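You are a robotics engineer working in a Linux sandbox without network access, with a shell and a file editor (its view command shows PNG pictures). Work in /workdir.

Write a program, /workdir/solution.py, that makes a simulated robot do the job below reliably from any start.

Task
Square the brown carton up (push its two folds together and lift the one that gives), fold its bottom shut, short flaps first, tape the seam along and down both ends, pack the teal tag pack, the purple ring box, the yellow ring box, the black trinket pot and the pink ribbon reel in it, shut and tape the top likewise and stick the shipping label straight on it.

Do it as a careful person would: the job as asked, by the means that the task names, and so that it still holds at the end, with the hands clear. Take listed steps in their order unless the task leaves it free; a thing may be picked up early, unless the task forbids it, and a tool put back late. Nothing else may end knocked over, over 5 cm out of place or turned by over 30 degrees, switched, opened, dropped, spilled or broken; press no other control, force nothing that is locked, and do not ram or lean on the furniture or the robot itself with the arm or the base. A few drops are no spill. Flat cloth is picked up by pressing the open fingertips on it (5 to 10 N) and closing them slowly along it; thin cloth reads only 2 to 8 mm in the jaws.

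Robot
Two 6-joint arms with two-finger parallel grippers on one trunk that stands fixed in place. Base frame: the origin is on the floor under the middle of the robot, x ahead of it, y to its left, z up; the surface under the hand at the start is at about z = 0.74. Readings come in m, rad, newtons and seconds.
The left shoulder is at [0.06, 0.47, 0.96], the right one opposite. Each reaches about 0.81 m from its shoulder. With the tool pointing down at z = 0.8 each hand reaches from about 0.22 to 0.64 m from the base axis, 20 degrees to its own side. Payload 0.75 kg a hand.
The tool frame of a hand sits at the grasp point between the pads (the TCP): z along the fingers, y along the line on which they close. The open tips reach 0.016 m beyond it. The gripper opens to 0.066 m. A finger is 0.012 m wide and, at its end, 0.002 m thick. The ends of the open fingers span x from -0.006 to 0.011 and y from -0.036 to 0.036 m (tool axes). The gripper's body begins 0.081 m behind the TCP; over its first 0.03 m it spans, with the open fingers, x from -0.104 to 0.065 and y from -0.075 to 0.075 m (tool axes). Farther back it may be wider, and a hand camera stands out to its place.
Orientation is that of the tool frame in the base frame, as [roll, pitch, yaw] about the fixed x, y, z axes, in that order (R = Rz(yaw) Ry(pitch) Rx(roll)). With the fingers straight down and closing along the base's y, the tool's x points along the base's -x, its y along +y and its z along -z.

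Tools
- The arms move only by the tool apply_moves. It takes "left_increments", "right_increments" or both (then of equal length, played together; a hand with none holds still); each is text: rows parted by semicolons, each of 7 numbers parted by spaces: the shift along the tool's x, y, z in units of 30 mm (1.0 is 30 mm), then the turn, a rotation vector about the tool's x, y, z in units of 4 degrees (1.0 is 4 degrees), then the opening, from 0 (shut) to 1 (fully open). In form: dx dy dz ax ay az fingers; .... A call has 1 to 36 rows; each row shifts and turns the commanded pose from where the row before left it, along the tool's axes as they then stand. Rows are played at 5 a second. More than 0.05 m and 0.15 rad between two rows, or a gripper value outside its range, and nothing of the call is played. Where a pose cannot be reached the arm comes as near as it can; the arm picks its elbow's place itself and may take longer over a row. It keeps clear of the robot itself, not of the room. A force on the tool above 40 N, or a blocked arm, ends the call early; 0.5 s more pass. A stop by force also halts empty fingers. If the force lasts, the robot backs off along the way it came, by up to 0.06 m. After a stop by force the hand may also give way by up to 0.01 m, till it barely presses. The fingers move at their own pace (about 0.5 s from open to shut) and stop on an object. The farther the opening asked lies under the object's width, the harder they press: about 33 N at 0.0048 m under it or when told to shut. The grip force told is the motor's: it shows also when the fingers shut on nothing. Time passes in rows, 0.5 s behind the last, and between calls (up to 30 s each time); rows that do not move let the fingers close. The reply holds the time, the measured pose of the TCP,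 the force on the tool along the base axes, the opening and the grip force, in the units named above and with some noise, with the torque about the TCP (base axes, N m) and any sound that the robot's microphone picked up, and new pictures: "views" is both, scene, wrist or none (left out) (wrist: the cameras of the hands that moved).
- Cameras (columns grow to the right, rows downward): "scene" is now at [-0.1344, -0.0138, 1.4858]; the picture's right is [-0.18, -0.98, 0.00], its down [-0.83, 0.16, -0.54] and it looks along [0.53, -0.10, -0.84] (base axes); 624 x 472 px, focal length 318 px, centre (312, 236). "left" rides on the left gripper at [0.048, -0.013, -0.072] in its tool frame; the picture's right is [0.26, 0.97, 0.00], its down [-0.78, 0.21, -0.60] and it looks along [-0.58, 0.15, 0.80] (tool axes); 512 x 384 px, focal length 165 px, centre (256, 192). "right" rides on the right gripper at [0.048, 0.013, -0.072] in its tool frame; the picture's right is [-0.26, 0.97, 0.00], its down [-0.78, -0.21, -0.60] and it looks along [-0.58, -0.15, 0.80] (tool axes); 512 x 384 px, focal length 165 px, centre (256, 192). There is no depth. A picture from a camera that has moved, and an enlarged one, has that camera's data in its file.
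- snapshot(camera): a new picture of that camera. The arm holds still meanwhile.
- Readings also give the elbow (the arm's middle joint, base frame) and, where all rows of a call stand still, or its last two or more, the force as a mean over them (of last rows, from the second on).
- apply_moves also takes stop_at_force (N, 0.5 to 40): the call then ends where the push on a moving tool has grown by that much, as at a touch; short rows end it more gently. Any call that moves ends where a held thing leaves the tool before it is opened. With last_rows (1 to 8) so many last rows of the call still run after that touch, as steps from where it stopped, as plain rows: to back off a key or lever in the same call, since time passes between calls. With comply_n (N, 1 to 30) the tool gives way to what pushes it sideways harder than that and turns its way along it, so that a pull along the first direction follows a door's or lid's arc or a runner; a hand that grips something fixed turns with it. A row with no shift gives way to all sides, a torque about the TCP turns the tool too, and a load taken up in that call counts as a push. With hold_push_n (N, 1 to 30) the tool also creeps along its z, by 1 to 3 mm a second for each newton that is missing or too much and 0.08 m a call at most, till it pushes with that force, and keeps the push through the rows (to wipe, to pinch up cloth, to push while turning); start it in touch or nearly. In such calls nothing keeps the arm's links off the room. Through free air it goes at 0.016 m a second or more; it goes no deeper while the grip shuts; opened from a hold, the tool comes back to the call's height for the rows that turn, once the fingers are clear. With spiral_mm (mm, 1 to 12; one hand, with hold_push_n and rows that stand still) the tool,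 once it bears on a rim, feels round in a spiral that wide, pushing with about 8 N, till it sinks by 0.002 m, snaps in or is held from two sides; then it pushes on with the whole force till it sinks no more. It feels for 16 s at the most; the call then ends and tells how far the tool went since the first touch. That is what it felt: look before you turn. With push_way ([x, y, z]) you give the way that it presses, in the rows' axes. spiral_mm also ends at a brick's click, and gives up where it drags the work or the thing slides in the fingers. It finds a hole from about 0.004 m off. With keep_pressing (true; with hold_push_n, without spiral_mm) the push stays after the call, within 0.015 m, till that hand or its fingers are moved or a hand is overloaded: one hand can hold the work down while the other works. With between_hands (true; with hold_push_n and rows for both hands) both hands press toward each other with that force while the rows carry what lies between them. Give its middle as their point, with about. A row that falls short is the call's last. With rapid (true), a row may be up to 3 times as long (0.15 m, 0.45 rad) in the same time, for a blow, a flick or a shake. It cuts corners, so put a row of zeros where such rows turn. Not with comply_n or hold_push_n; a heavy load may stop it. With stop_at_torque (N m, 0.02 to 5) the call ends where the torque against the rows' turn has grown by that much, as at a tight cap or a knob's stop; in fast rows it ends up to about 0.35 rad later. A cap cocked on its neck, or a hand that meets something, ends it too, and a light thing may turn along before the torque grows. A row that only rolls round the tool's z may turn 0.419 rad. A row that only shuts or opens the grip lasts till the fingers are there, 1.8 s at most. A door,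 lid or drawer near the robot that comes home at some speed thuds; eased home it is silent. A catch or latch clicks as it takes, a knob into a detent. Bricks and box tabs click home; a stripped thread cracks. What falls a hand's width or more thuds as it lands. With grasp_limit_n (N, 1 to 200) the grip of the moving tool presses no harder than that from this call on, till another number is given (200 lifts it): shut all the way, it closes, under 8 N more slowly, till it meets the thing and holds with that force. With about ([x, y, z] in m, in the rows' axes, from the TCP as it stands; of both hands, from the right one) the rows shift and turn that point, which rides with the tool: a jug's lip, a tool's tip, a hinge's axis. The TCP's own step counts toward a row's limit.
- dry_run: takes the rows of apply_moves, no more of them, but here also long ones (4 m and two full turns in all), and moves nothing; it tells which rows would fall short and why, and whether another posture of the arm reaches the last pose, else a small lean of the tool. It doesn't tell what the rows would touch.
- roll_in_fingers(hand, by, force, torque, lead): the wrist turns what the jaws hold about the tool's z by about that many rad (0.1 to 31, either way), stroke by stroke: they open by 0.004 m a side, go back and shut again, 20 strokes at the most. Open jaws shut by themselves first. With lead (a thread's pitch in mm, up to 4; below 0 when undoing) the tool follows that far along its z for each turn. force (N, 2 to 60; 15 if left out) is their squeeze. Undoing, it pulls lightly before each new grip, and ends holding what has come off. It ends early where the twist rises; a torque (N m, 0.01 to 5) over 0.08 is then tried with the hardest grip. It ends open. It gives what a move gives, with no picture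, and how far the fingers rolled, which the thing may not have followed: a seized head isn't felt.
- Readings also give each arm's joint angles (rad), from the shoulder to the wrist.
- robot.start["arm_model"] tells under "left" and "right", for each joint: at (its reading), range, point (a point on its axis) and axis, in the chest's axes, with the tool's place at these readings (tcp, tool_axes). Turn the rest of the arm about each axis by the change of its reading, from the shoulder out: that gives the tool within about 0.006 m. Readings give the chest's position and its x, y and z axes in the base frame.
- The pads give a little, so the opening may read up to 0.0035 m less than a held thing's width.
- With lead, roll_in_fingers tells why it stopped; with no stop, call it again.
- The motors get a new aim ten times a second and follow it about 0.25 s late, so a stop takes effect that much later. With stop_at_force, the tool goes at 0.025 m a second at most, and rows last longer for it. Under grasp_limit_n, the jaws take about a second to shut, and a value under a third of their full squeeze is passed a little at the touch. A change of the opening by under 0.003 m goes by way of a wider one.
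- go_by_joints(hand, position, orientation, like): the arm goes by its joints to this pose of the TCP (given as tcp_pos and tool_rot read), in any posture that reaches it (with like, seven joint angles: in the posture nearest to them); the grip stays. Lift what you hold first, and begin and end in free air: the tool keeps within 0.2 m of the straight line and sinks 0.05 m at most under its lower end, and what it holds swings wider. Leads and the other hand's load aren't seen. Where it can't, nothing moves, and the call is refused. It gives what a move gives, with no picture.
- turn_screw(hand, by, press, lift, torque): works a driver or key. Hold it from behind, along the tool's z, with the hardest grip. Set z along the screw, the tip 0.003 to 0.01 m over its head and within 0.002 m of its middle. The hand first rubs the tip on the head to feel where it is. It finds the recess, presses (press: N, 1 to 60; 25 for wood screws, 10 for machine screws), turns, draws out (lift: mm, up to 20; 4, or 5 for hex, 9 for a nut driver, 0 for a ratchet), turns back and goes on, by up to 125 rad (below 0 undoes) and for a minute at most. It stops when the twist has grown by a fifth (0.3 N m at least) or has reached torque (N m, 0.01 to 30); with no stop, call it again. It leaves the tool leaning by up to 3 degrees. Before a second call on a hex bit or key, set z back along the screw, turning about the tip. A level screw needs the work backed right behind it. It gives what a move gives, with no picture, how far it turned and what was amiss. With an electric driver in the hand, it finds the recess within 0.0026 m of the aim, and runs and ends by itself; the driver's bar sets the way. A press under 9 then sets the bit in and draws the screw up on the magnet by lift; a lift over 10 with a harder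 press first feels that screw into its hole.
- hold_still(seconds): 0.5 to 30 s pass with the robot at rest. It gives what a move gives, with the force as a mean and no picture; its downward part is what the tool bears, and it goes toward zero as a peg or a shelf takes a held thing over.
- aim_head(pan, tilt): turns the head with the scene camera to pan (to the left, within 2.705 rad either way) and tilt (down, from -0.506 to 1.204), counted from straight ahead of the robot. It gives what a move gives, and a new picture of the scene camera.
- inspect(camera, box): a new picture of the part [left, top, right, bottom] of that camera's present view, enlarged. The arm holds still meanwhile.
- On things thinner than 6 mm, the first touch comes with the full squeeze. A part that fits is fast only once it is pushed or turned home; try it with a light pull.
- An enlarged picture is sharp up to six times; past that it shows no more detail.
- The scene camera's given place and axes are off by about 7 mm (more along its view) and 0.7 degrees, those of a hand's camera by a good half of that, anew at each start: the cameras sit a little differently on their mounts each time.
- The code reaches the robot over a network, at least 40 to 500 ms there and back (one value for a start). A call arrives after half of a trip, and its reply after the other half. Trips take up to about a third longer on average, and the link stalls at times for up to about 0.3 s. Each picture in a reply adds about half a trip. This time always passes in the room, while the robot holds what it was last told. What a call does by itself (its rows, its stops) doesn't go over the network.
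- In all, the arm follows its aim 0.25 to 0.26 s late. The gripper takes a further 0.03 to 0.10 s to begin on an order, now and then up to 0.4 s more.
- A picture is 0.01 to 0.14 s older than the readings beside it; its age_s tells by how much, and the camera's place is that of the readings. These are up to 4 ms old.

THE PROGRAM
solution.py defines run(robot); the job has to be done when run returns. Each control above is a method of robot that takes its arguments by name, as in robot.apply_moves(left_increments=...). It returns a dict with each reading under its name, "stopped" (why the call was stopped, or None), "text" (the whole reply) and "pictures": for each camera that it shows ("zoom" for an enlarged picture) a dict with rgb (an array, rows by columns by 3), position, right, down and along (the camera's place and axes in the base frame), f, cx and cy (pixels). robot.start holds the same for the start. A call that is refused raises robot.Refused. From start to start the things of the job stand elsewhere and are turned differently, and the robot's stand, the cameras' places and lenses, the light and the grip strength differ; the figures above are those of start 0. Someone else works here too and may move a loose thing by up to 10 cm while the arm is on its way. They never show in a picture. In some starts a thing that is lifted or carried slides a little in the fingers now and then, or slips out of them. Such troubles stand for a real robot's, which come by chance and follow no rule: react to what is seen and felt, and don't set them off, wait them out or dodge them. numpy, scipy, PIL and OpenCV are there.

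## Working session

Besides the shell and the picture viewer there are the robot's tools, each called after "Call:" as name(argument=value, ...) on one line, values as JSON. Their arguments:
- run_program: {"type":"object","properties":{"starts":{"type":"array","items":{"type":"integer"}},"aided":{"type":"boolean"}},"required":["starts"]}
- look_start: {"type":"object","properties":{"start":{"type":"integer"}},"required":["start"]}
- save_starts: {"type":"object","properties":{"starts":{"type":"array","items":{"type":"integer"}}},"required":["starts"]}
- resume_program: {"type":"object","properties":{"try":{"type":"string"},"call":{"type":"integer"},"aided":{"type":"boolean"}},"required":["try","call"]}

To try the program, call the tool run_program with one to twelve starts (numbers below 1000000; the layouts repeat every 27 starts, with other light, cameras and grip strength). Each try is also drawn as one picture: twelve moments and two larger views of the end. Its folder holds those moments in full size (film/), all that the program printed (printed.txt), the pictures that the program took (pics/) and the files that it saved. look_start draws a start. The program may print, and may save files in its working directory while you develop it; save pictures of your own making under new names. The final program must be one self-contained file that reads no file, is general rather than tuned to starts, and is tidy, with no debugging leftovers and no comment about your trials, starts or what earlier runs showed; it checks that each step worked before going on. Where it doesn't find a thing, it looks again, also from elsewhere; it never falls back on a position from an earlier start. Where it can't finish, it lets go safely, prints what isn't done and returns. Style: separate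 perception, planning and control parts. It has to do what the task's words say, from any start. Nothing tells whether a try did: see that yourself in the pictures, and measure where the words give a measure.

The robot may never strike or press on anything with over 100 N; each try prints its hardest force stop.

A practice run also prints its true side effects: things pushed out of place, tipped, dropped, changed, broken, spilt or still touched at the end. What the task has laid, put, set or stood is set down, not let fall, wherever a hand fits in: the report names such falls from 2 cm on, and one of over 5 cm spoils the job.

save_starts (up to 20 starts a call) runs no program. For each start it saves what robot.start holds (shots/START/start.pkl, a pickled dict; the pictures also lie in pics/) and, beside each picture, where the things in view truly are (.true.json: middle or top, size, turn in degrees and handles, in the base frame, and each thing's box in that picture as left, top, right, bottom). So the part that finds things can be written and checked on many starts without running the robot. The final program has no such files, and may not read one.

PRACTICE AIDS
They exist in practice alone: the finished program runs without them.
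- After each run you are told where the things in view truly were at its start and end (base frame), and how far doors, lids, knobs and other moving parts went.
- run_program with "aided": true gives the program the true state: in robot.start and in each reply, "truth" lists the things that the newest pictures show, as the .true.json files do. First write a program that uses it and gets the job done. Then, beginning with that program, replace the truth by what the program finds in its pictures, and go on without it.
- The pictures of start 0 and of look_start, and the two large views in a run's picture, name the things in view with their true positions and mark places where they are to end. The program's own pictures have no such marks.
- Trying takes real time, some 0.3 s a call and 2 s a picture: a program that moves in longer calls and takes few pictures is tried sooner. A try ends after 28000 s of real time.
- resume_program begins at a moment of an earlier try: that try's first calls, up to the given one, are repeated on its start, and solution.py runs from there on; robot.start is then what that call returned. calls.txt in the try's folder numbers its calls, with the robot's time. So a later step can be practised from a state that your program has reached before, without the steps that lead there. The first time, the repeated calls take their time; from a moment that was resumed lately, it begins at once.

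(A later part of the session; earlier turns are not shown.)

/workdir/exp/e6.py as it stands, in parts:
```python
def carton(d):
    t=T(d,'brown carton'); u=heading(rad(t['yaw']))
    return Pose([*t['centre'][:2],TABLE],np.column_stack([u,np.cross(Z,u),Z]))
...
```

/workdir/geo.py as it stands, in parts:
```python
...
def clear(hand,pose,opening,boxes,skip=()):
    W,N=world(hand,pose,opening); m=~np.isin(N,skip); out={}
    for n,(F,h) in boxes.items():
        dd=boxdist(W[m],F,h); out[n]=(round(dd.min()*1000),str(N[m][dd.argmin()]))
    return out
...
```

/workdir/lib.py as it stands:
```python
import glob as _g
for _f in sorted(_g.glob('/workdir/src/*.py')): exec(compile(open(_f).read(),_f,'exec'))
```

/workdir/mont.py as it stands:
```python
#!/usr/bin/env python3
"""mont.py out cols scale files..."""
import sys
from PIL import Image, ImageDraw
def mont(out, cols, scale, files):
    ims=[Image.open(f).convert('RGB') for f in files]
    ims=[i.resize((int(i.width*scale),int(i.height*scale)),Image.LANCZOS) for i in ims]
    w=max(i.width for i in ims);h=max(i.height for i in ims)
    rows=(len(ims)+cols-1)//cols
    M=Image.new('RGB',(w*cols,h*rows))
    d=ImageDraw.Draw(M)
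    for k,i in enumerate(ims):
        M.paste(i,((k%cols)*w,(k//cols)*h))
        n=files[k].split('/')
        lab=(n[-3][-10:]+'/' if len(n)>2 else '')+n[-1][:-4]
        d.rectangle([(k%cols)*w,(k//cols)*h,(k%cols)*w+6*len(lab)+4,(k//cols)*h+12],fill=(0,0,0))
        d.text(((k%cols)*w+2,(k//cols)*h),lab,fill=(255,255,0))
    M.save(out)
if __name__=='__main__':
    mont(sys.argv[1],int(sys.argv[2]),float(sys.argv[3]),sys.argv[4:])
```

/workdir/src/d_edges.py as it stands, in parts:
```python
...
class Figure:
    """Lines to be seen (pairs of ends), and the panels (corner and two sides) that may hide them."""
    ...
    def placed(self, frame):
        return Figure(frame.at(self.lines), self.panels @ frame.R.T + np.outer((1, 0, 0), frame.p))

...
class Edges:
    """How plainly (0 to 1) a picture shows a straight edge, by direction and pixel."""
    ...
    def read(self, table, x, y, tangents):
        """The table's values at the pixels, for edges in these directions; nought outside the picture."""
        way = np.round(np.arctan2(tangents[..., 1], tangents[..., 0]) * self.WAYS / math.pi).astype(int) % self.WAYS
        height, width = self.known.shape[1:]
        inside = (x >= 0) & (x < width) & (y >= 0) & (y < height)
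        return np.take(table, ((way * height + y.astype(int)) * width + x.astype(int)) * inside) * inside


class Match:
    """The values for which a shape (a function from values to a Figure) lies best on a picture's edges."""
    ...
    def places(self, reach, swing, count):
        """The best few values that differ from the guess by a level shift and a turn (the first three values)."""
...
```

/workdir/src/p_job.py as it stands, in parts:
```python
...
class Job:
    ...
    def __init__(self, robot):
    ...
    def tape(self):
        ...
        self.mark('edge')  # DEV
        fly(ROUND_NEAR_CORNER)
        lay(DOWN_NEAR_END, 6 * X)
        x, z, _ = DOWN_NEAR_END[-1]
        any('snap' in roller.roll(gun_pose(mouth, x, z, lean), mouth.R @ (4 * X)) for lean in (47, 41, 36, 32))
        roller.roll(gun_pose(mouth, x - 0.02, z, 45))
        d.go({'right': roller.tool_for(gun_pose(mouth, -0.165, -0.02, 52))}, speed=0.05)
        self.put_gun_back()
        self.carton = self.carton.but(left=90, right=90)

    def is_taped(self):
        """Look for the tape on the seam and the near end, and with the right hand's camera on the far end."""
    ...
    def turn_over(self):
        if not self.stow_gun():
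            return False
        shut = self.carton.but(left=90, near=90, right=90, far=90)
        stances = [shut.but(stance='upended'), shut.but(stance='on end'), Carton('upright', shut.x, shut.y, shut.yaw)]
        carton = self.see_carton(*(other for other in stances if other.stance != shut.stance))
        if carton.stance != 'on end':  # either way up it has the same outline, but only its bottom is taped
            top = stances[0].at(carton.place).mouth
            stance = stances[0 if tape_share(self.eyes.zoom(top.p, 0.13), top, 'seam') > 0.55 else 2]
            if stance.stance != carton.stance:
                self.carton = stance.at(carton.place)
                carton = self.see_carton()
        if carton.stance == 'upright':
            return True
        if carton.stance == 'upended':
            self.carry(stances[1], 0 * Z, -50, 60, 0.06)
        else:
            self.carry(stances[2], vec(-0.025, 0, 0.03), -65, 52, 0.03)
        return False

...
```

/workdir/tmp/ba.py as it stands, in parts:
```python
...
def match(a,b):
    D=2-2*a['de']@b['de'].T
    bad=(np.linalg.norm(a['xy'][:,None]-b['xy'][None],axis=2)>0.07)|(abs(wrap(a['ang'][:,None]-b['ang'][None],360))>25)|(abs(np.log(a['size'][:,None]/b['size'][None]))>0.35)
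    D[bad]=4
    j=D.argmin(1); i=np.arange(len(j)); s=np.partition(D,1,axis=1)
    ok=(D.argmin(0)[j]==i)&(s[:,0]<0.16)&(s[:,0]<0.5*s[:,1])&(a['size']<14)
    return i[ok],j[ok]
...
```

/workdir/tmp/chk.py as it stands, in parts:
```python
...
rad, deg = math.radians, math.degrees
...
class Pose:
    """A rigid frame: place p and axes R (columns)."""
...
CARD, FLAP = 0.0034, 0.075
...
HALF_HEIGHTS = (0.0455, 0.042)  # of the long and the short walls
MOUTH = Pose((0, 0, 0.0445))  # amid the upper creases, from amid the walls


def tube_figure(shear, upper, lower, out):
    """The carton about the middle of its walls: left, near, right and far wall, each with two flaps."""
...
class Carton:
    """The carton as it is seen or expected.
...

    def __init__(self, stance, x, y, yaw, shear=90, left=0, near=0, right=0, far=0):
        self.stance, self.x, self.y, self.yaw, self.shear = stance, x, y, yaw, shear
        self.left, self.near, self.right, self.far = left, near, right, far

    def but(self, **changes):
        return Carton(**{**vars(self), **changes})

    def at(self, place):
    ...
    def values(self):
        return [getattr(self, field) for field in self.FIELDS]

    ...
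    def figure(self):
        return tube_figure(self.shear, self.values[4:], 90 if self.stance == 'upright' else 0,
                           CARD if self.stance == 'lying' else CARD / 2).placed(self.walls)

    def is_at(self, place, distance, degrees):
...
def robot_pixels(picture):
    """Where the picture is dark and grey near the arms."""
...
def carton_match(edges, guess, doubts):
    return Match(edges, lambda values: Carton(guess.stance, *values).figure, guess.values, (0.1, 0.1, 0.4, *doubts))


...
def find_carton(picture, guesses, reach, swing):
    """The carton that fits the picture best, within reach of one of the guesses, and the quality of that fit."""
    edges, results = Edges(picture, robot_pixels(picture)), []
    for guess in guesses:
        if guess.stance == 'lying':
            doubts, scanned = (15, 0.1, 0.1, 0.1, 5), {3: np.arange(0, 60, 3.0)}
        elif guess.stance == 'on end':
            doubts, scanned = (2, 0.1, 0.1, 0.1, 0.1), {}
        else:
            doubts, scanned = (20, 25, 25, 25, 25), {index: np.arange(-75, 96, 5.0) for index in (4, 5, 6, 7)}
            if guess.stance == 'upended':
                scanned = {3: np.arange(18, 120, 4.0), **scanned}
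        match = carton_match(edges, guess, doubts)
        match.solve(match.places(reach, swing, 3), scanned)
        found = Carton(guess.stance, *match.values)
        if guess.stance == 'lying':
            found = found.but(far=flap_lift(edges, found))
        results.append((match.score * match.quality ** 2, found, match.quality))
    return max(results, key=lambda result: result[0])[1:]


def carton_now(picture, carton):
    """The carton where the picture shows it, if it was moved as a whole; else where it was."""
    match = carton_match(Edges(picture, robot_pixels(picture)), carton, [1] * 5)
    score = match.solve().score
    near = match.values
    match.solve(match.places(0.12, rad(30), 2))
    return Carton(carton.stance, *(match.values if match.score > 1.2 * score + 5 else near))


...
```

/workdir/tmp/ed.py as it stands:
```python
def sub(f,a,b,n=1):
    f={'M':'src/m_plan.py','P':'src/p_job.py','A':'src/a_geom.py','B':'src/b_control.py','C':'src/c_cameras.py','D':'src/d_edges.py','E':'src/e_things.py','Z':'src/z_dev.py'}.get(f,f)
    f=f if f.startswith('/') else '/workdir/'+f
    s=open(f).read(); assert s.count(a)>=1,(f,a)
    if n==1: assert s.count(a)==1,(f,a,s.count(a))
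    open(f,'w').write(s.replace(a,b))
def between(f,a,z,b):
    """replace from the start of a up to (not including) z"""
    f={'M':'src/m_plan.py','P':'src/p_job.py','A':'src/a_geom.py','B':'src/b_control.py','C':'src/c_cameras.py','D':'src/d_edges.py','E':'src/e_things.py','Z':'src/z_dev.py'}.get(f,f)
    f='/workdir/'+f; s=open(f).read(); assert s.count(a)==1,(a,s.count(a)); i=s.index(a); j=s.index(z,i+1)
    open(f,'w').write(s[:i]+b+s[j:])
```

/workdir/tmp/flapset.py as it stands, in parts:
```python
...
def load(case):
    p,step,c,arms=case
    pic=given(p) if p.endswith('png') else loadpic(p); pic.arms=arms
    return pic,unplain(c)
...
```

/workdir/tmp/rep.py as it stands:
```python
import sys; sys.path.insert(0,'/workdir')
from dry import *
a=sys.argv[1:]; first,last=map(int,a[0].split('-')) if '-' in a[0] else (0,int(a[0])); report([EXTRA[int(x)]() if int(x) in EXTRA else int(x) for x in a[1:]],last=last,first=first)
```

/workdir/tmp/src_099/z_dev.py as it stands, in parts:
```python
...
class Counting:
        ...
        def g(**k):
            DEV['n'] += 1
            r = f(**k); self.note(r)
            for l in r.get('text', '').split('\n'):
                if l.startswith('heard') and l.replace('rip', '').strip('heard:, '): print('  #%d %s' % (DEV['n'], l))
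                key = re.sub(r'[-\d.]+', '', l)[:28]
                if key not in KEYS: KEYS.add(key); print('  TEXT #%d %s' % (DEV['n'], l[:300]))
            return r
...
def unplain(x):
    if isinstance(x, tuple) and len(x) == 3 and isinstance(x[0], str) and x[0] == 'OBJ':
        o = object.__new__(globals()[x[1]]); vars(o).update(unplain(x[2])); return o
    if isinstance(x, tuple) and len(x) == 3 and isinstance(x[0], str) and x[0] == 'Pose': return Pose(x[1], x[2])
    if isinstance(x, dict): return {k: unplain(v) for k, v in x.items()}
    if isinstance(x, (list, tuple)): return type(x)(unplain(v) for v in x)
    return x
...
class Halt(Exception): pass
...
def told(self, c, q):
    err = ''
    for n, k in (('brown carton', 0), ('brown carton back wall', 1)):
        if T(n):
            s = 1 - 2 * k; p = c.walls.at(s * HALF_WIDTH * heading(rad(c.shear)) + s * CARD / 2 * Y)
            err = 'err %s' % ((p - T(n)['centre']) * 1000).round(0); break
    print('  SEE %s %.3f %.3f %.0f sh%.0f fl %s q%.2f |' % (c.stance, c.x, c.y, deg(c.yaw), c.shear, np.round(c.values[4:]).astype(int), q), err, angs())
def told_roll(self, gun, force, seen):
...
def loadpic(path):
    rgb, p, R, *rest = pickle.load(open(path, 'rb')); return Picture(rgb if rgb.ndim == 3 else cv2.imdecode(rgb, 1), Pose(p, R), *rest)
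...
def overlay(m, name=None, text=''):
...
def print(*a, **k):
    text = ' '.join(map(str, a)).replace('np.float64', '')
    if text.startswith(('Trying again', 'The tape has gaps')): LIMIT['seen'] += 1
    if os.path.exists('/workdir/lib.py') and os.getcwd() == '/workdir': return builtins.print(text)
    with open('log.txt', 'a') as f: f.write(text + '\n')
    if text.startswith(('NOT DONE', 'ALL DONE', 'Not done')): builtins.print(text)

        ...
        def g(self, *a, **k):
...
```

```bash
cd /workdir && ./py <<'EOF'
R=pickle.load(open('tmp/reg_rough.pkl','rb'))
for name,sel in (('shut upright',lambda r:r[2]=='upright' and r[3][4]>70),('shut upended',lambda r:r[2]=='upended' and r[3][4]>70),('on end',lambda r:r[2]=='on end'),('open',lambda r:r[2] in('upright','upended') and r[3][4]<70),('lying',lambda r:r[2]=='lying')):
    for k in (0,1):
        q=np.sort([r[4][k][1] for r in R if sel(r)]); print(name,k,len(q),q[:14].round(2),np.median(q).round(2))
import glob,re
qs=[]
for f in glob.glob('runs/09[04]_*/log.txt'):
    st=0
    for l in open(f):
        m=re.match(r'== step (\d+)',l)
        if m: st=int(m.group(1))
        m=re.search(r'SEE upright.* q(0\.\d+)',l)
        if m and st>=11 and 0<float(m.group(1))<.53: qs.append(float(m.group(1)))
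print(sorted(qs))
EOF
ls runs/094_start70/v075*; ./mont.py tmp/m.png 3 0.8 runs/094_start70/v0665_* runs/094_start70/v075[0-3]*
```

```text
shut upright 0 72 [0.45 0.46 0.47 0.47 0.48 0.48 0.48 0.48 0.48 0.49 0.49 0.49 0.49 0.49] 0.51
shut upright 1 72 [0.42 0.45 0.46 0.47 0.47 0.47 0.47 0.47 0.47 0.48 0.48 0.48 0.48 0.48] 0.51
shut upended 0 56 [0.45 0.45 0.48 0.49 0.5  0.5  0.5  0.5  0.51 0.51 0.51 0.51 0.51 0.51] 0.54
shut upended 1 56 [0.44 0.45 0.47 0.48 0.5  0.5  0.5  0.51 0.51 0.51 0.51 0.52 0.52 0.52] 0.55
on end 0 24 [0.5  0.52 0.53 0.53 0.54 0.54 0.55 0.56 0.56 0.56 0.56 0.57 0.57 0.58] 0.57
on end 1 24 [0.5  0.52 0.53 0.53 0.54 0.54 0.55 0.56 0.56 0.56 0.56 0.57 0.57 0.58] 0.57
open 0 346 [0.52 0.53 0.53 0.54 0.54 0.54 0.54 0.55 0.55 0.55 0.55 0.55 0.55 0.56] 0.64
open 1 346 [0.52 0.53 0.54 0.54 0.54 0.54 0.55 0.55 0.55 0.55 0.55 0.56 0.56 0.56] 0.65
lying 0 138 [0.15 0.15 0.15 0.16 0.18 0.22 0.29 0.36 0.36 0.37 0.38 0.41 0.42 0.42] 0.59
lying 1 138 [0.13 0.15 0.15 0.15 0.17 0.18 0.29 0.36 0.36 0.37 0.38 0.41 0.42 0.42] 0.59
[0.52, 0.52, 0.52]
runs/094_start70/v0750_179.jpg
runs/094_start70/v0751_180.jpg
runs/094_start70/v0752_181.jpg
runs/094_start70/v0753_182.jpg
```

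View /workdir/tmp/m.png

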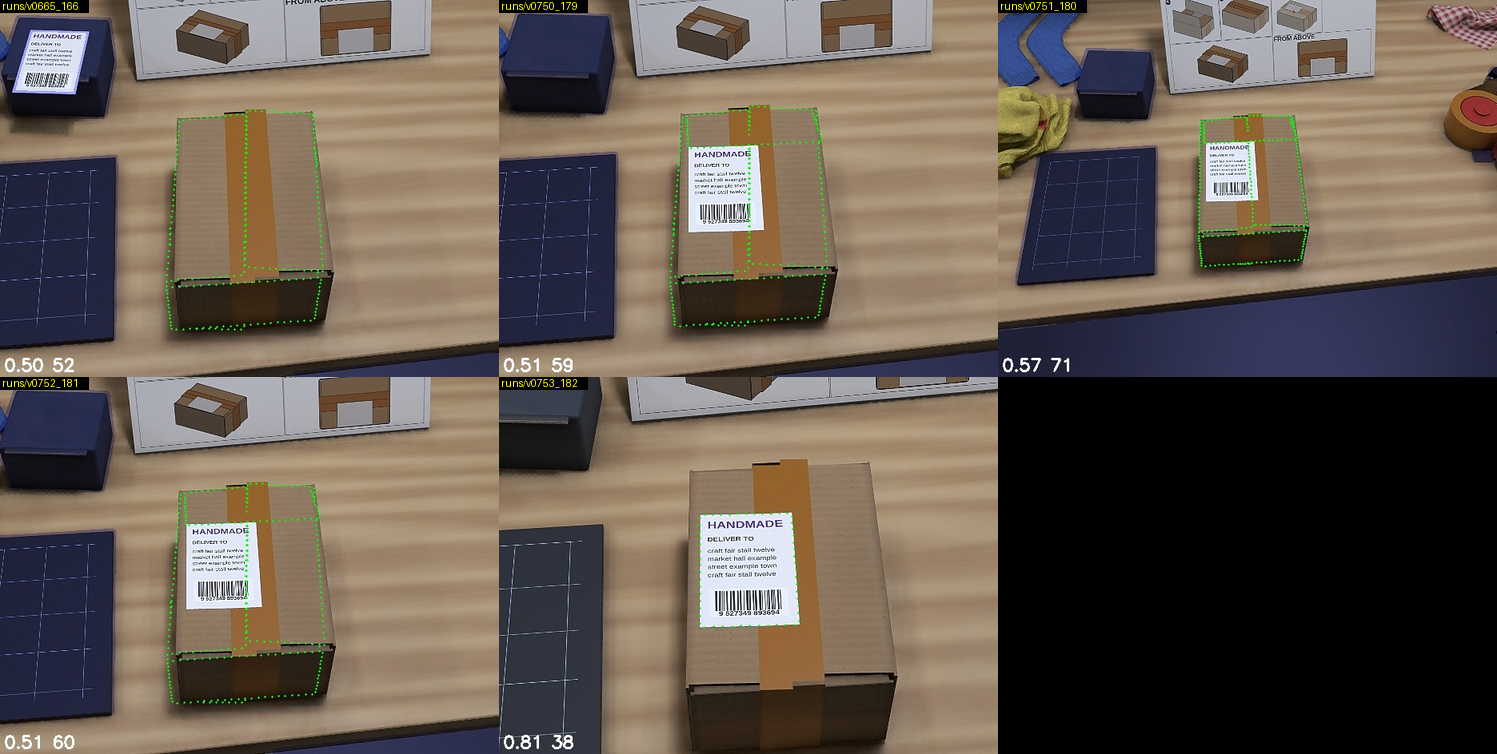

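```bash
cd /workdir && ./py <<'EOF'
import glob,re
for f in sorted(glob.glob('runs/09[04]_*/log.txt')):
    st=0; base=None; out=[]
    for l in open(f):
        m=re.match(r'== step (\d+)',l)
        if m: st=int(m.group(1))
        m=re.search(r'SEE (upright|upended) \S+ \S+ (\S+) sh(\d+) fl \[(.*?)\] q(0\.\d+) \| err \[(.*?)\]',l)
        if m and float(m.group(5))>0:
            e=np.array(m.group(6).split(),float); fl=np.array(m.group(4).split(),int)
            if fl[0]<70: base=e
            elif base is not None: out.append('%d:%+d,%+d(%d,%d q%s)'%(st,*(e-base)[:2],fl[0],fl[2],m.group(5)[1:]))
    print(f[5:16],' '.join(out))
EOF
```

```text
090_start18 3:+0,+1(87,93 q.56) 4:+0,+1(88,85 q.57) 11:+1,+0(93,86 q.59) 12:+1,+0(92,87 q.60) 12:+2,+1(99,90 q.58)
090_start27 3:+1,+1(85,81 q.57) 4:+1,+1(86,91 q.54) 11:+0,+1(88,89 q.59) 11:+0,+0(89,89 q.56) 12:+1,+0(91,88 q.55) 12:+1,+0(99,87 q.58)
090_start28 3:+0,+1(90,90 q.58) 4:+0,+1(90,90 q.58) 11:-1,+1(84,87 q.53) 12:-1,+0(84,86 q.54) 12:+0,+0(93,85 q.52)
090_start29 3:-1,+1(85,83 q.56) 4:-1,+1(85,83 q.56) 11:+0,+1(83,86 q.61) 12:+0,+1(83,86 q.61) 12:+0,+1(83,85 q.59)
090_start32 3:-1,+2(90,91 q.53) 4:-1,+2(89,89 q.54) 11:-3,+1(83,89 q.53) 11:-3,+1(82,83 q.54) 12:-3,+1(83,83 q.56) 12:-2,+2(90,84 q.56)
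090_start33 3:+0,+1(89,93 q.54) 4:+0,+1(89,94 q.54) 11:-2,+0(80,83 q.54) 12:-2,+0(79,83 q.54) 12:-2,+1(79,83 q.55)
090_start36 3:+0,+1(90,91 q.57) 4:+1,+1(90,89 q.59) 11:-2,+0(85,86 q.60) 12:-2,+0(84,86 q.57) 12:-2,+2(83,87 q.54)
090_start40 3:+0,+1(90,91 q.56) 4:+0,+2(89,90 q.56) 11:+1,+1(96,87 q.58) 11:+1,+1(98,88 q.55) 12:+1,+1(99,88 q.53) 12:+1,+2(105,86 q.58)
090_start43 3:+0,+2(89,84 q.54) 4:+0,+1(89,84 q.55) 11:-1,+0(88,86 q.54) 12:-1,+1(84,87 q.55) 12:-1,+0(84,85 q.60)
090_start48 3:+0,+1(88,88 q.53) 4:-1,+1(85,93 q.54) 11:-1,+0(82,85 q.57) 12:-1,+1(83,84 q.52) 12:-1,+0(83,85 q.57)
090_start49 3:+0,-1(88,89 q.53) 3:+1,+0(88,90 q.53) 4:+1,+0(89,89 q.54) 11:-1,+0(83,86 q.57) 12:-1,+0(85,85 q.56) 12:-1,+0(84,84 q.57)
090_start51 3:+0,+1(89,95 q.53) 4:+0,+1(89,96 q.53) 11:-1,-1(86,87 q.59) 12:-1,-1(86,86 q.59) 12:-1,+0(86,87 q.60)
094_start54 3:-1,+0(84,97 q.50) 4:+6,+0(84,96 q.47) 11:-1,+2(87,89 q.55) 12:+0,+1(92,88 q.53) 12:-1,+1(84,85 q.56)
094_start57 3:-1,+1(85,83 q.53) 4:-1,+1(86,83 q.53) 11:+0,+2(89,87 q.54) 12:+1,+1(94,93 q.56) 12:+1,+1(111,93 q.53)
094_start62 3:-2,-2(88,85 q.52) 3:-2,+0(86,92 q.52) 4:+8,-1(88,83 q.54) 11:-3,+2(85,86 q.59) 12:-3,+2(84,86 q.58) 12:-2,+2(84,86 q.60)
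094_start66 3:+0,+0(90,87 q.56) 4:-1,+0(89,91 q.55) 11:+1,+1(93,88 q.57) 12:+1,+1(96,89 q.56) 12:+2,+1(111,87 q.53)
094_start67 3:+0,+0(89,87 q.57) 4:+0,+0(90,86 q.57) 11:-1,+0(91,88 q.55) 12:+0,+0(94,88 q.56) 12:+1,+0(107,87 q.56)
094_start68 3:+0,-1(88,84 q.55) 3:-1,+1(89,88 q.55) 4:+0,+0(88,85 q.57) 11:+0,+0(85,86 q.57) 12:+0,+0(85,86 q.56) 12:+0,+1(84,87 q.55)
094_start69 3:+0,+1(87,88 q.55) 4:+0,+1(87,84 q.57) 11:+0,+1(84,84 q.56) 12:+0,+1(84,85 q.57) 12:+0,+1(84,84 q.58)
094_start70 3:+0,+2(88,95 q.52) 4:+1,+3(89,82 q.53) 11:-2,+0(84,87 q.56) 12:-2,+0(84,86 q.55) 12:-2,+1(84,86 q.57)
094_start71 3:-1,+1(91,83 q.58) 4:-1,+1(90,82 q.60)
094_start72 3:+0,+1(90,94 q.54) 4:+1,+1(89,84 q.57) 11:+1,+0(86,87 q.60) 12:+1,+0(86,87 q.60) 12:+0,+1(86,88 q.59)
094_start73 3:-1,+0(87,92 q.54) 4:-1,+1(89,93 q.55) 11:-2,+1(83,85 q.57) 12:-2,+1(83,86 q.55) 12:-2,+0(84,86 q.54)
094_start74 3:-1,+1(85,90 q.54) 4:-1,+1(85,89 q.55) 11:+0,+1(93,87 q.53) 12:+1,+1(96,86 q.53) 12:-1,+2(85,87 q.58)
```

```bash
cd /workdir && cat > tmp/reg_rough2.py <<'EOF'
import sys; sys.argv=['x']; __name__='x'
exec(open('/workdir/tmp/reg_rough.py').read())
R=pickle.load(open('/workdir/tmp/reg_rough.pkl','rb'))
def wide(r):
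    p,step,stance,e,fits=r
    if min(f[1] for f in fits)>=0.52 or 6<=step<=10: return
    n=int(p[-8:-4]); w=p[:-8]+'%04d.pic'%(n+1)
    if not os.path.exists(w): return
    pic=loadpic(w); pic.arms=[]
    if pic.f>800: return
    c=Carton(stance,*e); out=[]
    for m in (old,new):
        Match.rough=m; r,q=find_carton(pic,[c],0.16,rad(45)); out.append((np.array(r.values),q))
    return w,step,stance,out
import __main__; __main__.wide=wide; wide.__module__='__main__'
with mp.Pool(2) as P: W=[w for w in P.map(wide,R,2) if w]
fmt=lambda v:(v*[1000,1000,57.3,1,1,1,1,1]).round().astype(int)
for p,step,stance,((a,qa),(b,qb)) in W:
    if np.any(np.abs(fmt(a)-fmt(b))>[2,2,1,2,8,199,8,199]) or abs(qa-qb)>.02: builtins.print(p[14:],step,stance,fmt(a),'%.2f'%qa,fmt(b),'%.2f'%qb)
builtins.print(len(W))
EOF
time python3 tmp/reg_rough2.py
```

```text
090_start27/p0765.pic 12 upright [385 -94  -4  92  99  99  87  29] 0.58 [384 -94  -4  93  82  95  89  29] 0.58
090_start28/p0725.pic 12 upright [372 -90  -5  92  93  74  85  73] 0.52 [373 -90  -5  91   4  76  68  74] 0.52
090_start33/p0616.pic 11 upright [ 335 -107   -3   93   41   97   51   96] 0.49 [380  51  -1  91  79  85  87  95] 0.51
090_start36/p0694.pic 12 upright [327 -86  -6  96  89   7  45  91] 0.51 [379 -92  -6  94  83  95  87  70] 0.54
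090_start51/p0610.pic 11 upright [385 -98  -4  92  86  95  87  95] 0.59 [386 -98  -4  92  92  95  87  95] 0.56
094_start54/p0674.pic 12 upright [ 378 -103   -4   93   84   95   85   25] 0.56 [ 380 -103   -4   92   99   95   84   26] 0.55
094_start66/p0710.pic 12 upright [ 381 -104   -7   91  111   99   87   74] 0.53 [327 -96  -8  97  93   9  64  87] 0.52
094_start68/p0244.pic 3 upended [360 -92  -9  88  88  95  84  39] 0.55 [360 -92  -9  88  87  95  84  40] 0.52
094_start68/p0268.pic 4 upended [ 366 -100    0   88   88   95   85   39] 0.57 [ 366 -101    0   88   86   95   95   39] 0.51
094_start70/p0312.pic 3 upended [ 364 -103   -7   88   88   95   95   40] 0.52 [ 363 -103   -7   88   88   95   83   40] 0.54
094_start70/p0319.pic 4 upended [ 364 -103   -7   88   87   94   98   40] 0.51 [ 363 -103   -7   88   88   95   83   39] 0.54
094_start70/p0673.pic 12 upright [390 -94  -5  93  84  95  86  95] 0.55 [391 -94  -5  92  99  96  86  93] 0.54
094_start70/p0751.pic 12 upright [391 -97  -5  92  84  95  86  72] 0.57 [393 -98  -5  91 110 101  85  73] 0.53
094_start72/p0663.pic 12 upright [378 -96  -6  92  86  95  88  70] 0.59 [379 -96  -6  92  91  64  88  70] 0.56
094_start73/p0252.pic 3 upended [369 -99   2  88  87  95  92  30] 0.54 [ 369 -100    2   87   86   95   84   95] 0.56
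094_start73/p0689.pic 12 upright [378 -93  -6  93  84  94  86  73] 0.54 [379 -93  -6  92  99  98  86  72] 0.57
75
real	1m33.859s
user	3m0.129s
sys	0m2.037s
```

```bash
cd /workdir && grep -n -A3 "call 61[0-9]" runs/090_start33/log.txt | head; ./py <<'EOF'
DEV['pics']=False
ms=[]
import lib
G=find_carton.__globals__
G['note']=lambda m,*a,**k: ms.append(m)
ims=[]
for f,ckf in (('090_start33/p0616','090_start33/ck_0614'),('094_start66/p0710','094_start66/ck_0708'),('090_start28/p0725','090_start28/ck_0723')):
    pic=loadpic('runs/'+f+'.pic'); pic.arms=[]
    c=ck(ckf)['job']['carton']
    r,q=find_carton(pic,[c],0.16,rad(45)); ims.append(overlay(ms[-1])[:470,:620]); print(np.round(c.values,2),np.round(r.values,2),q)
    m=ms[-1]; print([np.round(v[:3],3) for v in m.places(.16,rad(45),3)])
cv2.imwrite('tmp/m.png',np.hstack(ims)[...,::-1])
EOF
```

```text
261:== step 11 call 614 t 1169 
262-  SEE upright 0.383 -0.109 -3 sh93 fl [80 95 83 95] q0.54 | err [-1.  2.  2.] bw=93 btf=90
263-  tape seam [-0.35 -0.39 -0.45 -0.5  -0.55 -0.57 -0.6  -0.65 -0.67 -0.68 -0.71 -0.73 -0.74 -0.76] across [-24  22]
264-  tape near end [-0.4  -0.39 -0.38 -0.37 -0.37 -0.35 -0.34 -0.36] across [-24  22]
[ 0.39 -0.11 -0.03 90.94 90.   95.   90.   95.  ] [ 0.38  0.05 -0.02 91.34 79.23 85.36 86.53 95.  ] 0.510856127422765
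[array([ 0.385, -0.11 , -0.029]), array([ 0.385,  0.05 , -0.094]), array([ 0.33 , -0.105, -0.029])]
[ 0.38 -0.1  -0.12 91.69 95.8  95.43 88.57 95.  ] [ 0.33 -0.1  -0.14 96.77 92.93  9.12 63.87 87.27] 0.5171947297750795
[array([ 0.381, -0.108, -0.118]), array([ 0.326, -0.098, -0.118])]
[ 0.37 -0.09 -0.08 92.7  83.57 95.   85.72 95.  ] [ 0.37 -0.09 -0.08 90.93  3.61 75.9  68.37 74.19] 0.5188717616049251
[array([ 0.372, -0.089, -0.079])]
```

View /workdir/tmp/m.png

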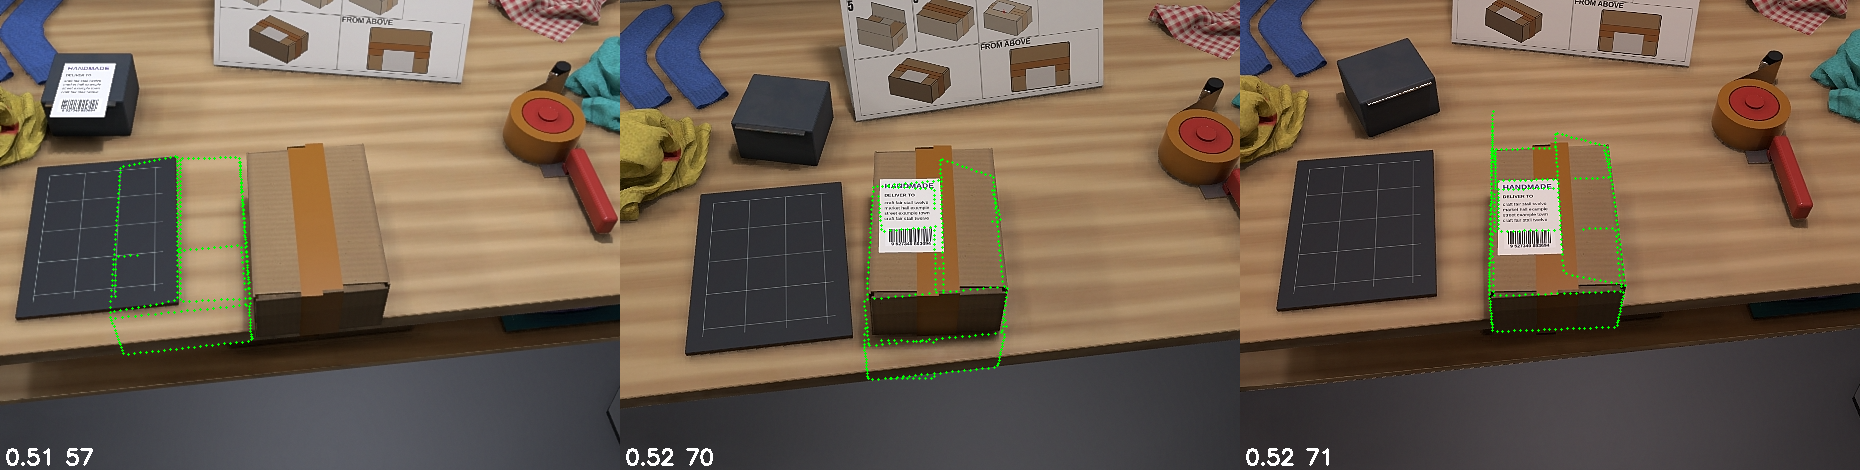

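```bash
cd /workdir && python3 - <<'EOF'
import sys; sys.path.insert(0,'tmp')
from ed import *
sub('E','''MOUTH = Pose((0, 0, 0.0445))  # amid the upper creases, from amid the walls
''','''MOUTH = Pose((0, 0, 0.0445))  # amid the upper creases, from amid the walls
TAPE = (Figure([[(-0.112, y, 0.05), (0.112, y, 0.05)] for y in (-0.024, 0.024)], [(-0.114, -0.024, 0.05), 0.228 * X, 0.048 * Y])
        + Figure([[(x, y, 0.04), (x, y, -0.012)] for x in (-0.112, 0.112) for y in (-0.024, 0.024)]))
''')
sub('E','''    def __init__(self, stance, x, y, yaw, shear=90, left=0, near=0, right=0, far=0):
        self.stance, self.x, self.y, self.yaw, self.shear = stance, x, y, yaw, shear
        self.left, self.near, self.right, self.far = left, near, right, far

    def but(self, **changes):
        return Carton(**{**vars(self), **changes})
''','''    def __init__(self, stance, x, y, yaw, shear=90, left=0, near=0, right=0, far=0, taped=False):
        self.stance, self.x, self.y, self.yaw, self.shear = stance, x, y, yaw, shear
        self.left, self.near, self.right, self.far, self.taped = left, near, right, far, taped

    def but(self, values=(), **changes):
        return Carton(**{**vars(self), **dict(zip(self.FIELDS, values)), **changes})

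    def sealed(self):
        return self.but(left=90, near=95, right=90, far=95, taped=True)
''')
sub('E','''        return tube_figure(self.shear, self.values[4:], 90 if self.stance == 'upright' else 0,
                           CARD if self.stance == 'lying' else CARD / 2).placed(self.walls)
''','''        tube = tube_figure(self.shear, self.values[4:], 90 * (self.stance == 'upright'), CARD if self.stance == 'lying' else CARD / 2)
        return (tube + TAPE if self.taped else tube).placed(self.walls)
''')
sub('E','''lambda values: Carton(guess.stance, *values).figure''','''lambda values: guess.but(values).figure''')
sub('E','''    edges, results = Edges(picture, robot_pixels(picture)), []
    for guess in guesses:
''','''    edges, results = Edges(picture, robot_pixels(picture)), []
    shut = [guess.sealed() for guess in guesses if min(guess.left, guess.right) > 70]
    for guess in [guess.but(taped=False) for guess in guesses] + shut:
''')
sub('E','''        elif guess.stance == 'on end':
            doubts''','''        elif guess.stance == 'on end' or guess.taped:
            doubts''')
sub('E','''found = Carton(guess.stance, *match.values)''','''found = guess.but(match.values)''')
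sub('E','''    return Carton(carton.stance, *(match.values if match.score > 1.2 * score + 5 else near))''','''    return carton.but(match.values if match.score > 1.2 * score + 5 else near)''')
sub('P','''        shut = self.carton.but(left=90, near=90, right=90, far=90)
''','''        shut = self.carton.sealed()
''')
sub('P','''        self.carton = self.carton.but(left=90, right=90)

    def is_taped''','''        self.carton = self.carton.sealed()

    def is_taped''')
sub('Z','''        o = object.__new__(globals()[x[1]]); vars(o).update(unplain(x[2])); return o''','''        o = object.__new__(globals()[x[1]]); vars(o).update({'taped': False} if x[1] == 'Carton' else {}); vars(o).update(unplain(x[2])); return o''')
sub('Z',"""print('  SEE %s %.3f %.3f %.0f sh%.0f fl %s q%.2f |' % (c.stance,""","""print('  SEE %s %.3f %.3f %.0f sh%.0f fl %s q%.2f |' % (c.stance + 'T' * c.taped,""")
EOF
cat > tmp/reg_taped.py <<'EOF'
import sys; __name__='x'
exec(open('/workdir/tmp/reg_rough.py').read())
R=pickle.load(open('/workdir/tmp/reg_rough.pkl','rb'))
ms=[]; find_carton.__globals__['note']=lambda m,*a,**k: ms.append(m)
fmt=lambda v:(np.array(v)*[1000,1000,57.3,1,1,1,1,1]).round().astype(int)
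def wide(r):
    p,step,stance,e,fits=r
    if e[4]<70: return
    n=int(p[-8:-4]); w=p[:-8]+'%04d.pic'%(n+1); c=Carton(stance,*e); out=''
    for f,reach,sw in ((p,.03,10),(w,.16,45)):
        if not os.path.exists(f): continue
        pic=loadpic(f); pic.arms=[]
        if f==w and (pic.f>800 or pic.f<600): continue
        ms.clear(); g,q=find_carton(pic,[c],reach,rad(sw))
        out+=' | %s %s '%('T' if g.taped else '-',fmt(g.values)[:4])+' '.join('%.2f/%.0f'%(m.quality,m.score) for m in ms)
    return '%s %d %s%s'%(p[14:-4],step,stance[:4],out)
import __main__; __main__.wide=wide; wide.__module__='__main__'
with mp.Pool(2) as P: W=[w for w in P.map(wide,R,2) if w]
open('/workdir/tmp/reg_taped.txt','w').write('\n'.join(W))
EOF
time python3 tmp/reg_taped.py; grep -c . tmp/reg_taped.txt; grep "| -" tmp/reg_taped.txt | grep -v "on e"; grep -E "start(33|70|54)" tmp/reg_taped.txt
```

```text
152
090_start29/p0184 3 upen | - [ 354 -108  -11   87] 0.67/122 0.50/65 | - [ 354 -108  -11   87] 0.68/122 0.51/67
090_start32/p0155 3 upen | - [ 367 -105   -7   87] 0.66/117 0.51/67
094_start57/p0189 3 upen | - [370 -82   3  89] 0.65/118 0.48/59
094_start70/p0198 3 upen | - [ 363 -102   -7   88] 0.61/108
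090_start33/p0268 3 upen | T [ 364 -105    0   88] 0.54/66 0.72/115
090_start33/p0273 4 upen | T [ 364 -105    0   87] 0.52/61 0.72/114
090_start33/p0291 4 on e | T [ 380 -103   -3   87] 0.58/87 0.58/95
090_start33/p0615 11 upri | T [ 384 -110   -2   92] 0.46/44 0.73/106 | T [ 384 -110   -2   92] 0.51/57 0.71/102
090_start33/p0622 12 upri | T [ 384 -110   -2   92] 0.48/47 0.73/106 | T [ 384 -110   -3   93] 0.54/57 0.72/104
090_start33/p0700 12 upri | T [ 384 -110   -2   92] 0.48/49 0.67/94 | T [ 384 -110   -2   93] 0.55/59 0.65/89
094_start54/p0254 3 upen | T [ 364 -107   -1   87] 0.44/46 0.68/107 | T [ 365 -107   -1   87] 0.50/57 0.69/108
094_start54/p0261 4 upen | T [ 364 -106   -1   87] 0.45/48 0.67/105 | T [ 364 -106   -1   87] 0.49/56 0.69/110
094_start54/p0285 4 on e | T [ 380 -109   -3   87] 0.54/70 0.53/76
094_start54/p0591 11 upri | T [ 380 -102   -4   92] 0.55/61 0.74/109
094_start54/p0597 12 upri | T [ 380 -102   -4   92] 0.53/64 0.74/107
094_start54/p0673 12 upri | T [ 379 -104   -4   92] 0.49/56 0.67/94 | T [ 379 -104   -4   92] 0.55/69 0.67/94
094_start70/p0198 3 upen | - [ 363 -102   -7   88] 0.61/108
094_start70/p0311 3 upen | T [ 363 -103   -7   88] 0.51/67 0.68/107 | T [ 363 -103   -7   88] 0.54/74 0.70/112
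094_start70/p0318 4 upen | T [ 364 -103   -7   88] 0.53/72 0.69/110 | T [ 364 -103   -7   88] 0.54/74 0.69/111
094_start70/p0339 4 on e | T [ 383 -105   -3   89] 0.59/89 0.59/98
094_start70/p0665 11 upri | T [390 -95  -5  92] 0.45/42 0.74/110 | T [391 -95  -5  92] 0.56/65 0.75/111
094_start70/p0672 12 upri | T [390 -95  -5  92] 0.50/52 0.75/110 | T [391 -95  -5  92] 0.54/59 0.75/110
094_start70/p0750 12 upri | T [391 -98  -5  92] 0.47/49 0.69/97 | T [391 -98  -5  92] 0.53/65 0.68/95
real	1m52.682s
user	3m38.662s
sys	0m1.235s
```

```bash
cd /workdir && ls && diff -r tmp/src_099 src | head -200 && wc -l solution.py src/*.py
```

```text
build.py
dry.py
exp
final.py
geo.py
header.txt
lg
lib.py
mont.py
old
ov
p0000.pic
pics
py
runs
shots
solution.py
src
start0
tmp
tr.py
vt.py
diff -r tmp/src_099/d_edges.py src/d_edges.py
142a143
>         """How well the lines lie near edges. Long lines count less than their length, as other things have long edges too."""
144c145,146
<         return (self.edges.read(self.wide, *self.picture.pixels(points).T, tangents) - Edges.CHANCE) @ weight
---
>         lengths = np.bincount(self.stations[0], weight)[self.stations[0]]
>         return (self.edges.read(self.wide, *self.picture.pixels(points).T, tangents) - 0.3) @ (weight * np.sqrt(20 / (lengths + 4)))
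diff -r tmp/src_099/e_things.py src/e_things.py
8a9,10
> TAPE = (Figure([[(-0.112, y, 0.05), (0.112, y, 0.05)] for y in (-0.024, 0.024)], [(-0.114, -0.024, 0.05), 0.228 * X, 0.048 * Y])
>         + Figure([[(x, y, 0.04), (x, y, -0.012)] for x in (-0.112, 0.112) for y in (-0.024, 0.024)]))
38c40
<     def __init__(self, stance, x, y, yaw, shear=90, left=0, near=0, right=0, far=0):
---
>     def __init__(self, stance, x, y, yaw, shear=90, left=0, near=0, right=0, far=0, taped=False):
40c42
<         self.left, self.near, self.right, self.far = left, near, right, far
---
>         self.left, self.near, self.right, self.far, self.taped = left, near, right, far, taped
42,43c44,48
<     def but(self, **changes):
<         return Carton(**{**vars(self), **changes})
---
>     def but(self, values=(), **changes):
>         return Carton(**{**vars(self), **dict(zip(self.FIELDS, values)), **changes})
> 
>     def sealed(self):
>         return self.but(left=90, near=95, right=90, far=95, taped=True)
70,71c75,76
<         return tube_figure(self.shear, self.values[4:], 90 if self.stance == 'upright' else 0,
<                            CARD if self.stance == 'lying' else CARD / 2).placed(self.walls)
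---
>         tube = tube_figure(self.shear, self.values[4:], 90 * (self.stance == 'upright'), CARD if self.stance == 'lying' else CARD / 2)
>         return (tube + TAPE if self.taped else tube).placed(self.walls)
90c95
<     return Match(edges, lambda values: Carton(guess.stance, *values).figure, guess.values, (0.1, 0.1, 0.4, *doubts))
---
>     return Match(edges, lambda values: guess.but(values).figure, guess.values, (0.1, 0.1, 0.4, *doubts))
105c110,111
<     for guess in guesses:
---
>     shut = [guess.sealed() for guess in guesses if min(guess.left, guess.right) > 70]
>     for guess in [guess.but(taped=False) for guess in guesses] + shut:
108c114
<         elif guess.stance == 'on end':
---
>         elif guess.stance == 'on end' or guess.taped:
116c122
<         found = Carton(guess.stance, *match.values)
---
>         found = guess.but(match.values)
131c137
<     return Carton(carton.stance, *(match.values if match.score > 1.2 * score + 5 else near))
---
>     return carton.but(match.values if match.score > 1.2 * score + 5 else near)
diff -r tmp/src_099/m_plan.py src/m_plan.py
189c189
< def straddle(mouth, up):
---
> def straddle(mouth, up, toward=-45):
191c191
<     return mouth @ lowest_at(vec(-0.075, 0, 0.005 + up), leaning(45, -45, -90), OPEN)
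---
>     return mouth @ lowest_at(vec(-0.075, 0, 0.005 + up), leaning(45, toward, -90), OPEN)
diff -r tmp/src_099/p_job.py src/p_job.py
23c23
<         self.creased = False  # whether the upper short flaps have been folded far in
---
>         self.creased = 0  # how often the upper short flaps have been folded far in
417c417
<         elif carton.near < 52 or not self.creased:
---
>         elif carton.near < 20 or self.creased < 1 + (carton.near < 52):  # from the head, 30 degrees look much like 74
438c438
<         self.creased = max(d.left.lag, d.right.lag) < 0.02
---
>         self.creased += max(d.left.lag, d.right.lag) < 0.02
447c447
<         self.creased = False
---
>         self.creased = 0
477,479c477,478
<         d.go({'left': [long_flap_push(mouth, 'left', 70), long_flap_push(mouth, 'left', 45), long_flap_push(mouth, 'left', 35, up=0.035),
<                        long_flap_push(mouth, 'left', 35, up=0.035).shifted(-0.07 * X)]})
<         d.glide({'left': d.left.nearest(straddle(mouth, 0.07))})
---
>         off = [long_flap_push(mouth, 'left', angle, up=up) for angle, up in ((70, 0), (45, 0), (35, 0.035))]
>         d.go({'left': [*off, off[-1].shifted(-0.07 * X), straddle(mouth, 0.07, -90).shifted(0.03 * Y), straddle(mouth, 0.07)]})
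642c641
<         self.carton = self.carton.but(left=90, right=90)
---
>         self.carton = self.carton.sealed()
663c662
<         shut = self.carton.but(left=90, near=90, right=90, far=90)
---
>         shut = self.carton.sealed()
diff -r tmp/src_099/z_dev.py src/z_dev.py
35c35
<         o = object.__new__(globals()[x[1]]); vars(o).update(unplain(x[2])); return o
---
>         o = object.__new__(globals()[x[1]]); vars(o).update({'taped': False} if x[1] == 'Carton' else {}); vars(o).update(unplain(x[2])); return o
85c85
<     print('  SEE %s %.3f %.3f %.0f sh%.0f fl %s q%.2f |' % (c.stance, c.x, c.y, deg(c.yaw), c.shear, np.round(c.values[4:]).astype(int), q), err, angs())
---
>     print('  SEE %s %.3f %.3f %.0f sh%.0f fl %s q%.2f |' % (c.stance + 'T' * c.taped, c.x, c.y, deg(c.yaw), c.shear, np.round(c.values[4:]).astype(int), q), err, angs())
  2607 solution.py
   242 src/a_geom.py
   234 src/b_control.py
   219 src/c_cameras.py
   206 src/d_edges.py
   315 src/e_things.py
   388 src/m_plan.py
    61 src/n_gun.py
   986 src/p_job.py
   171 src/z_dev.py
  5429 total
```

```bash
cd /workdir && (timeout 500 python3 tmp/rep.py 3 0 5 2>&1 | tail -30)
```

```text
0 edge 0.012 t 475
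5 edge 0.112 t 469
crease_short_flaps:upen hands 0.008 line436 starts [0, 5]
drag:lyin CARTON card 0.001  starts [5]
swing right q4 0.000 [ 52.  23. 108.  61. -17.  39.] starts [5]
tape/take_gun:upen r q4 0.043  starts [5]
tape/put_gun_back:upen r q4 0.035  starts [5]
```

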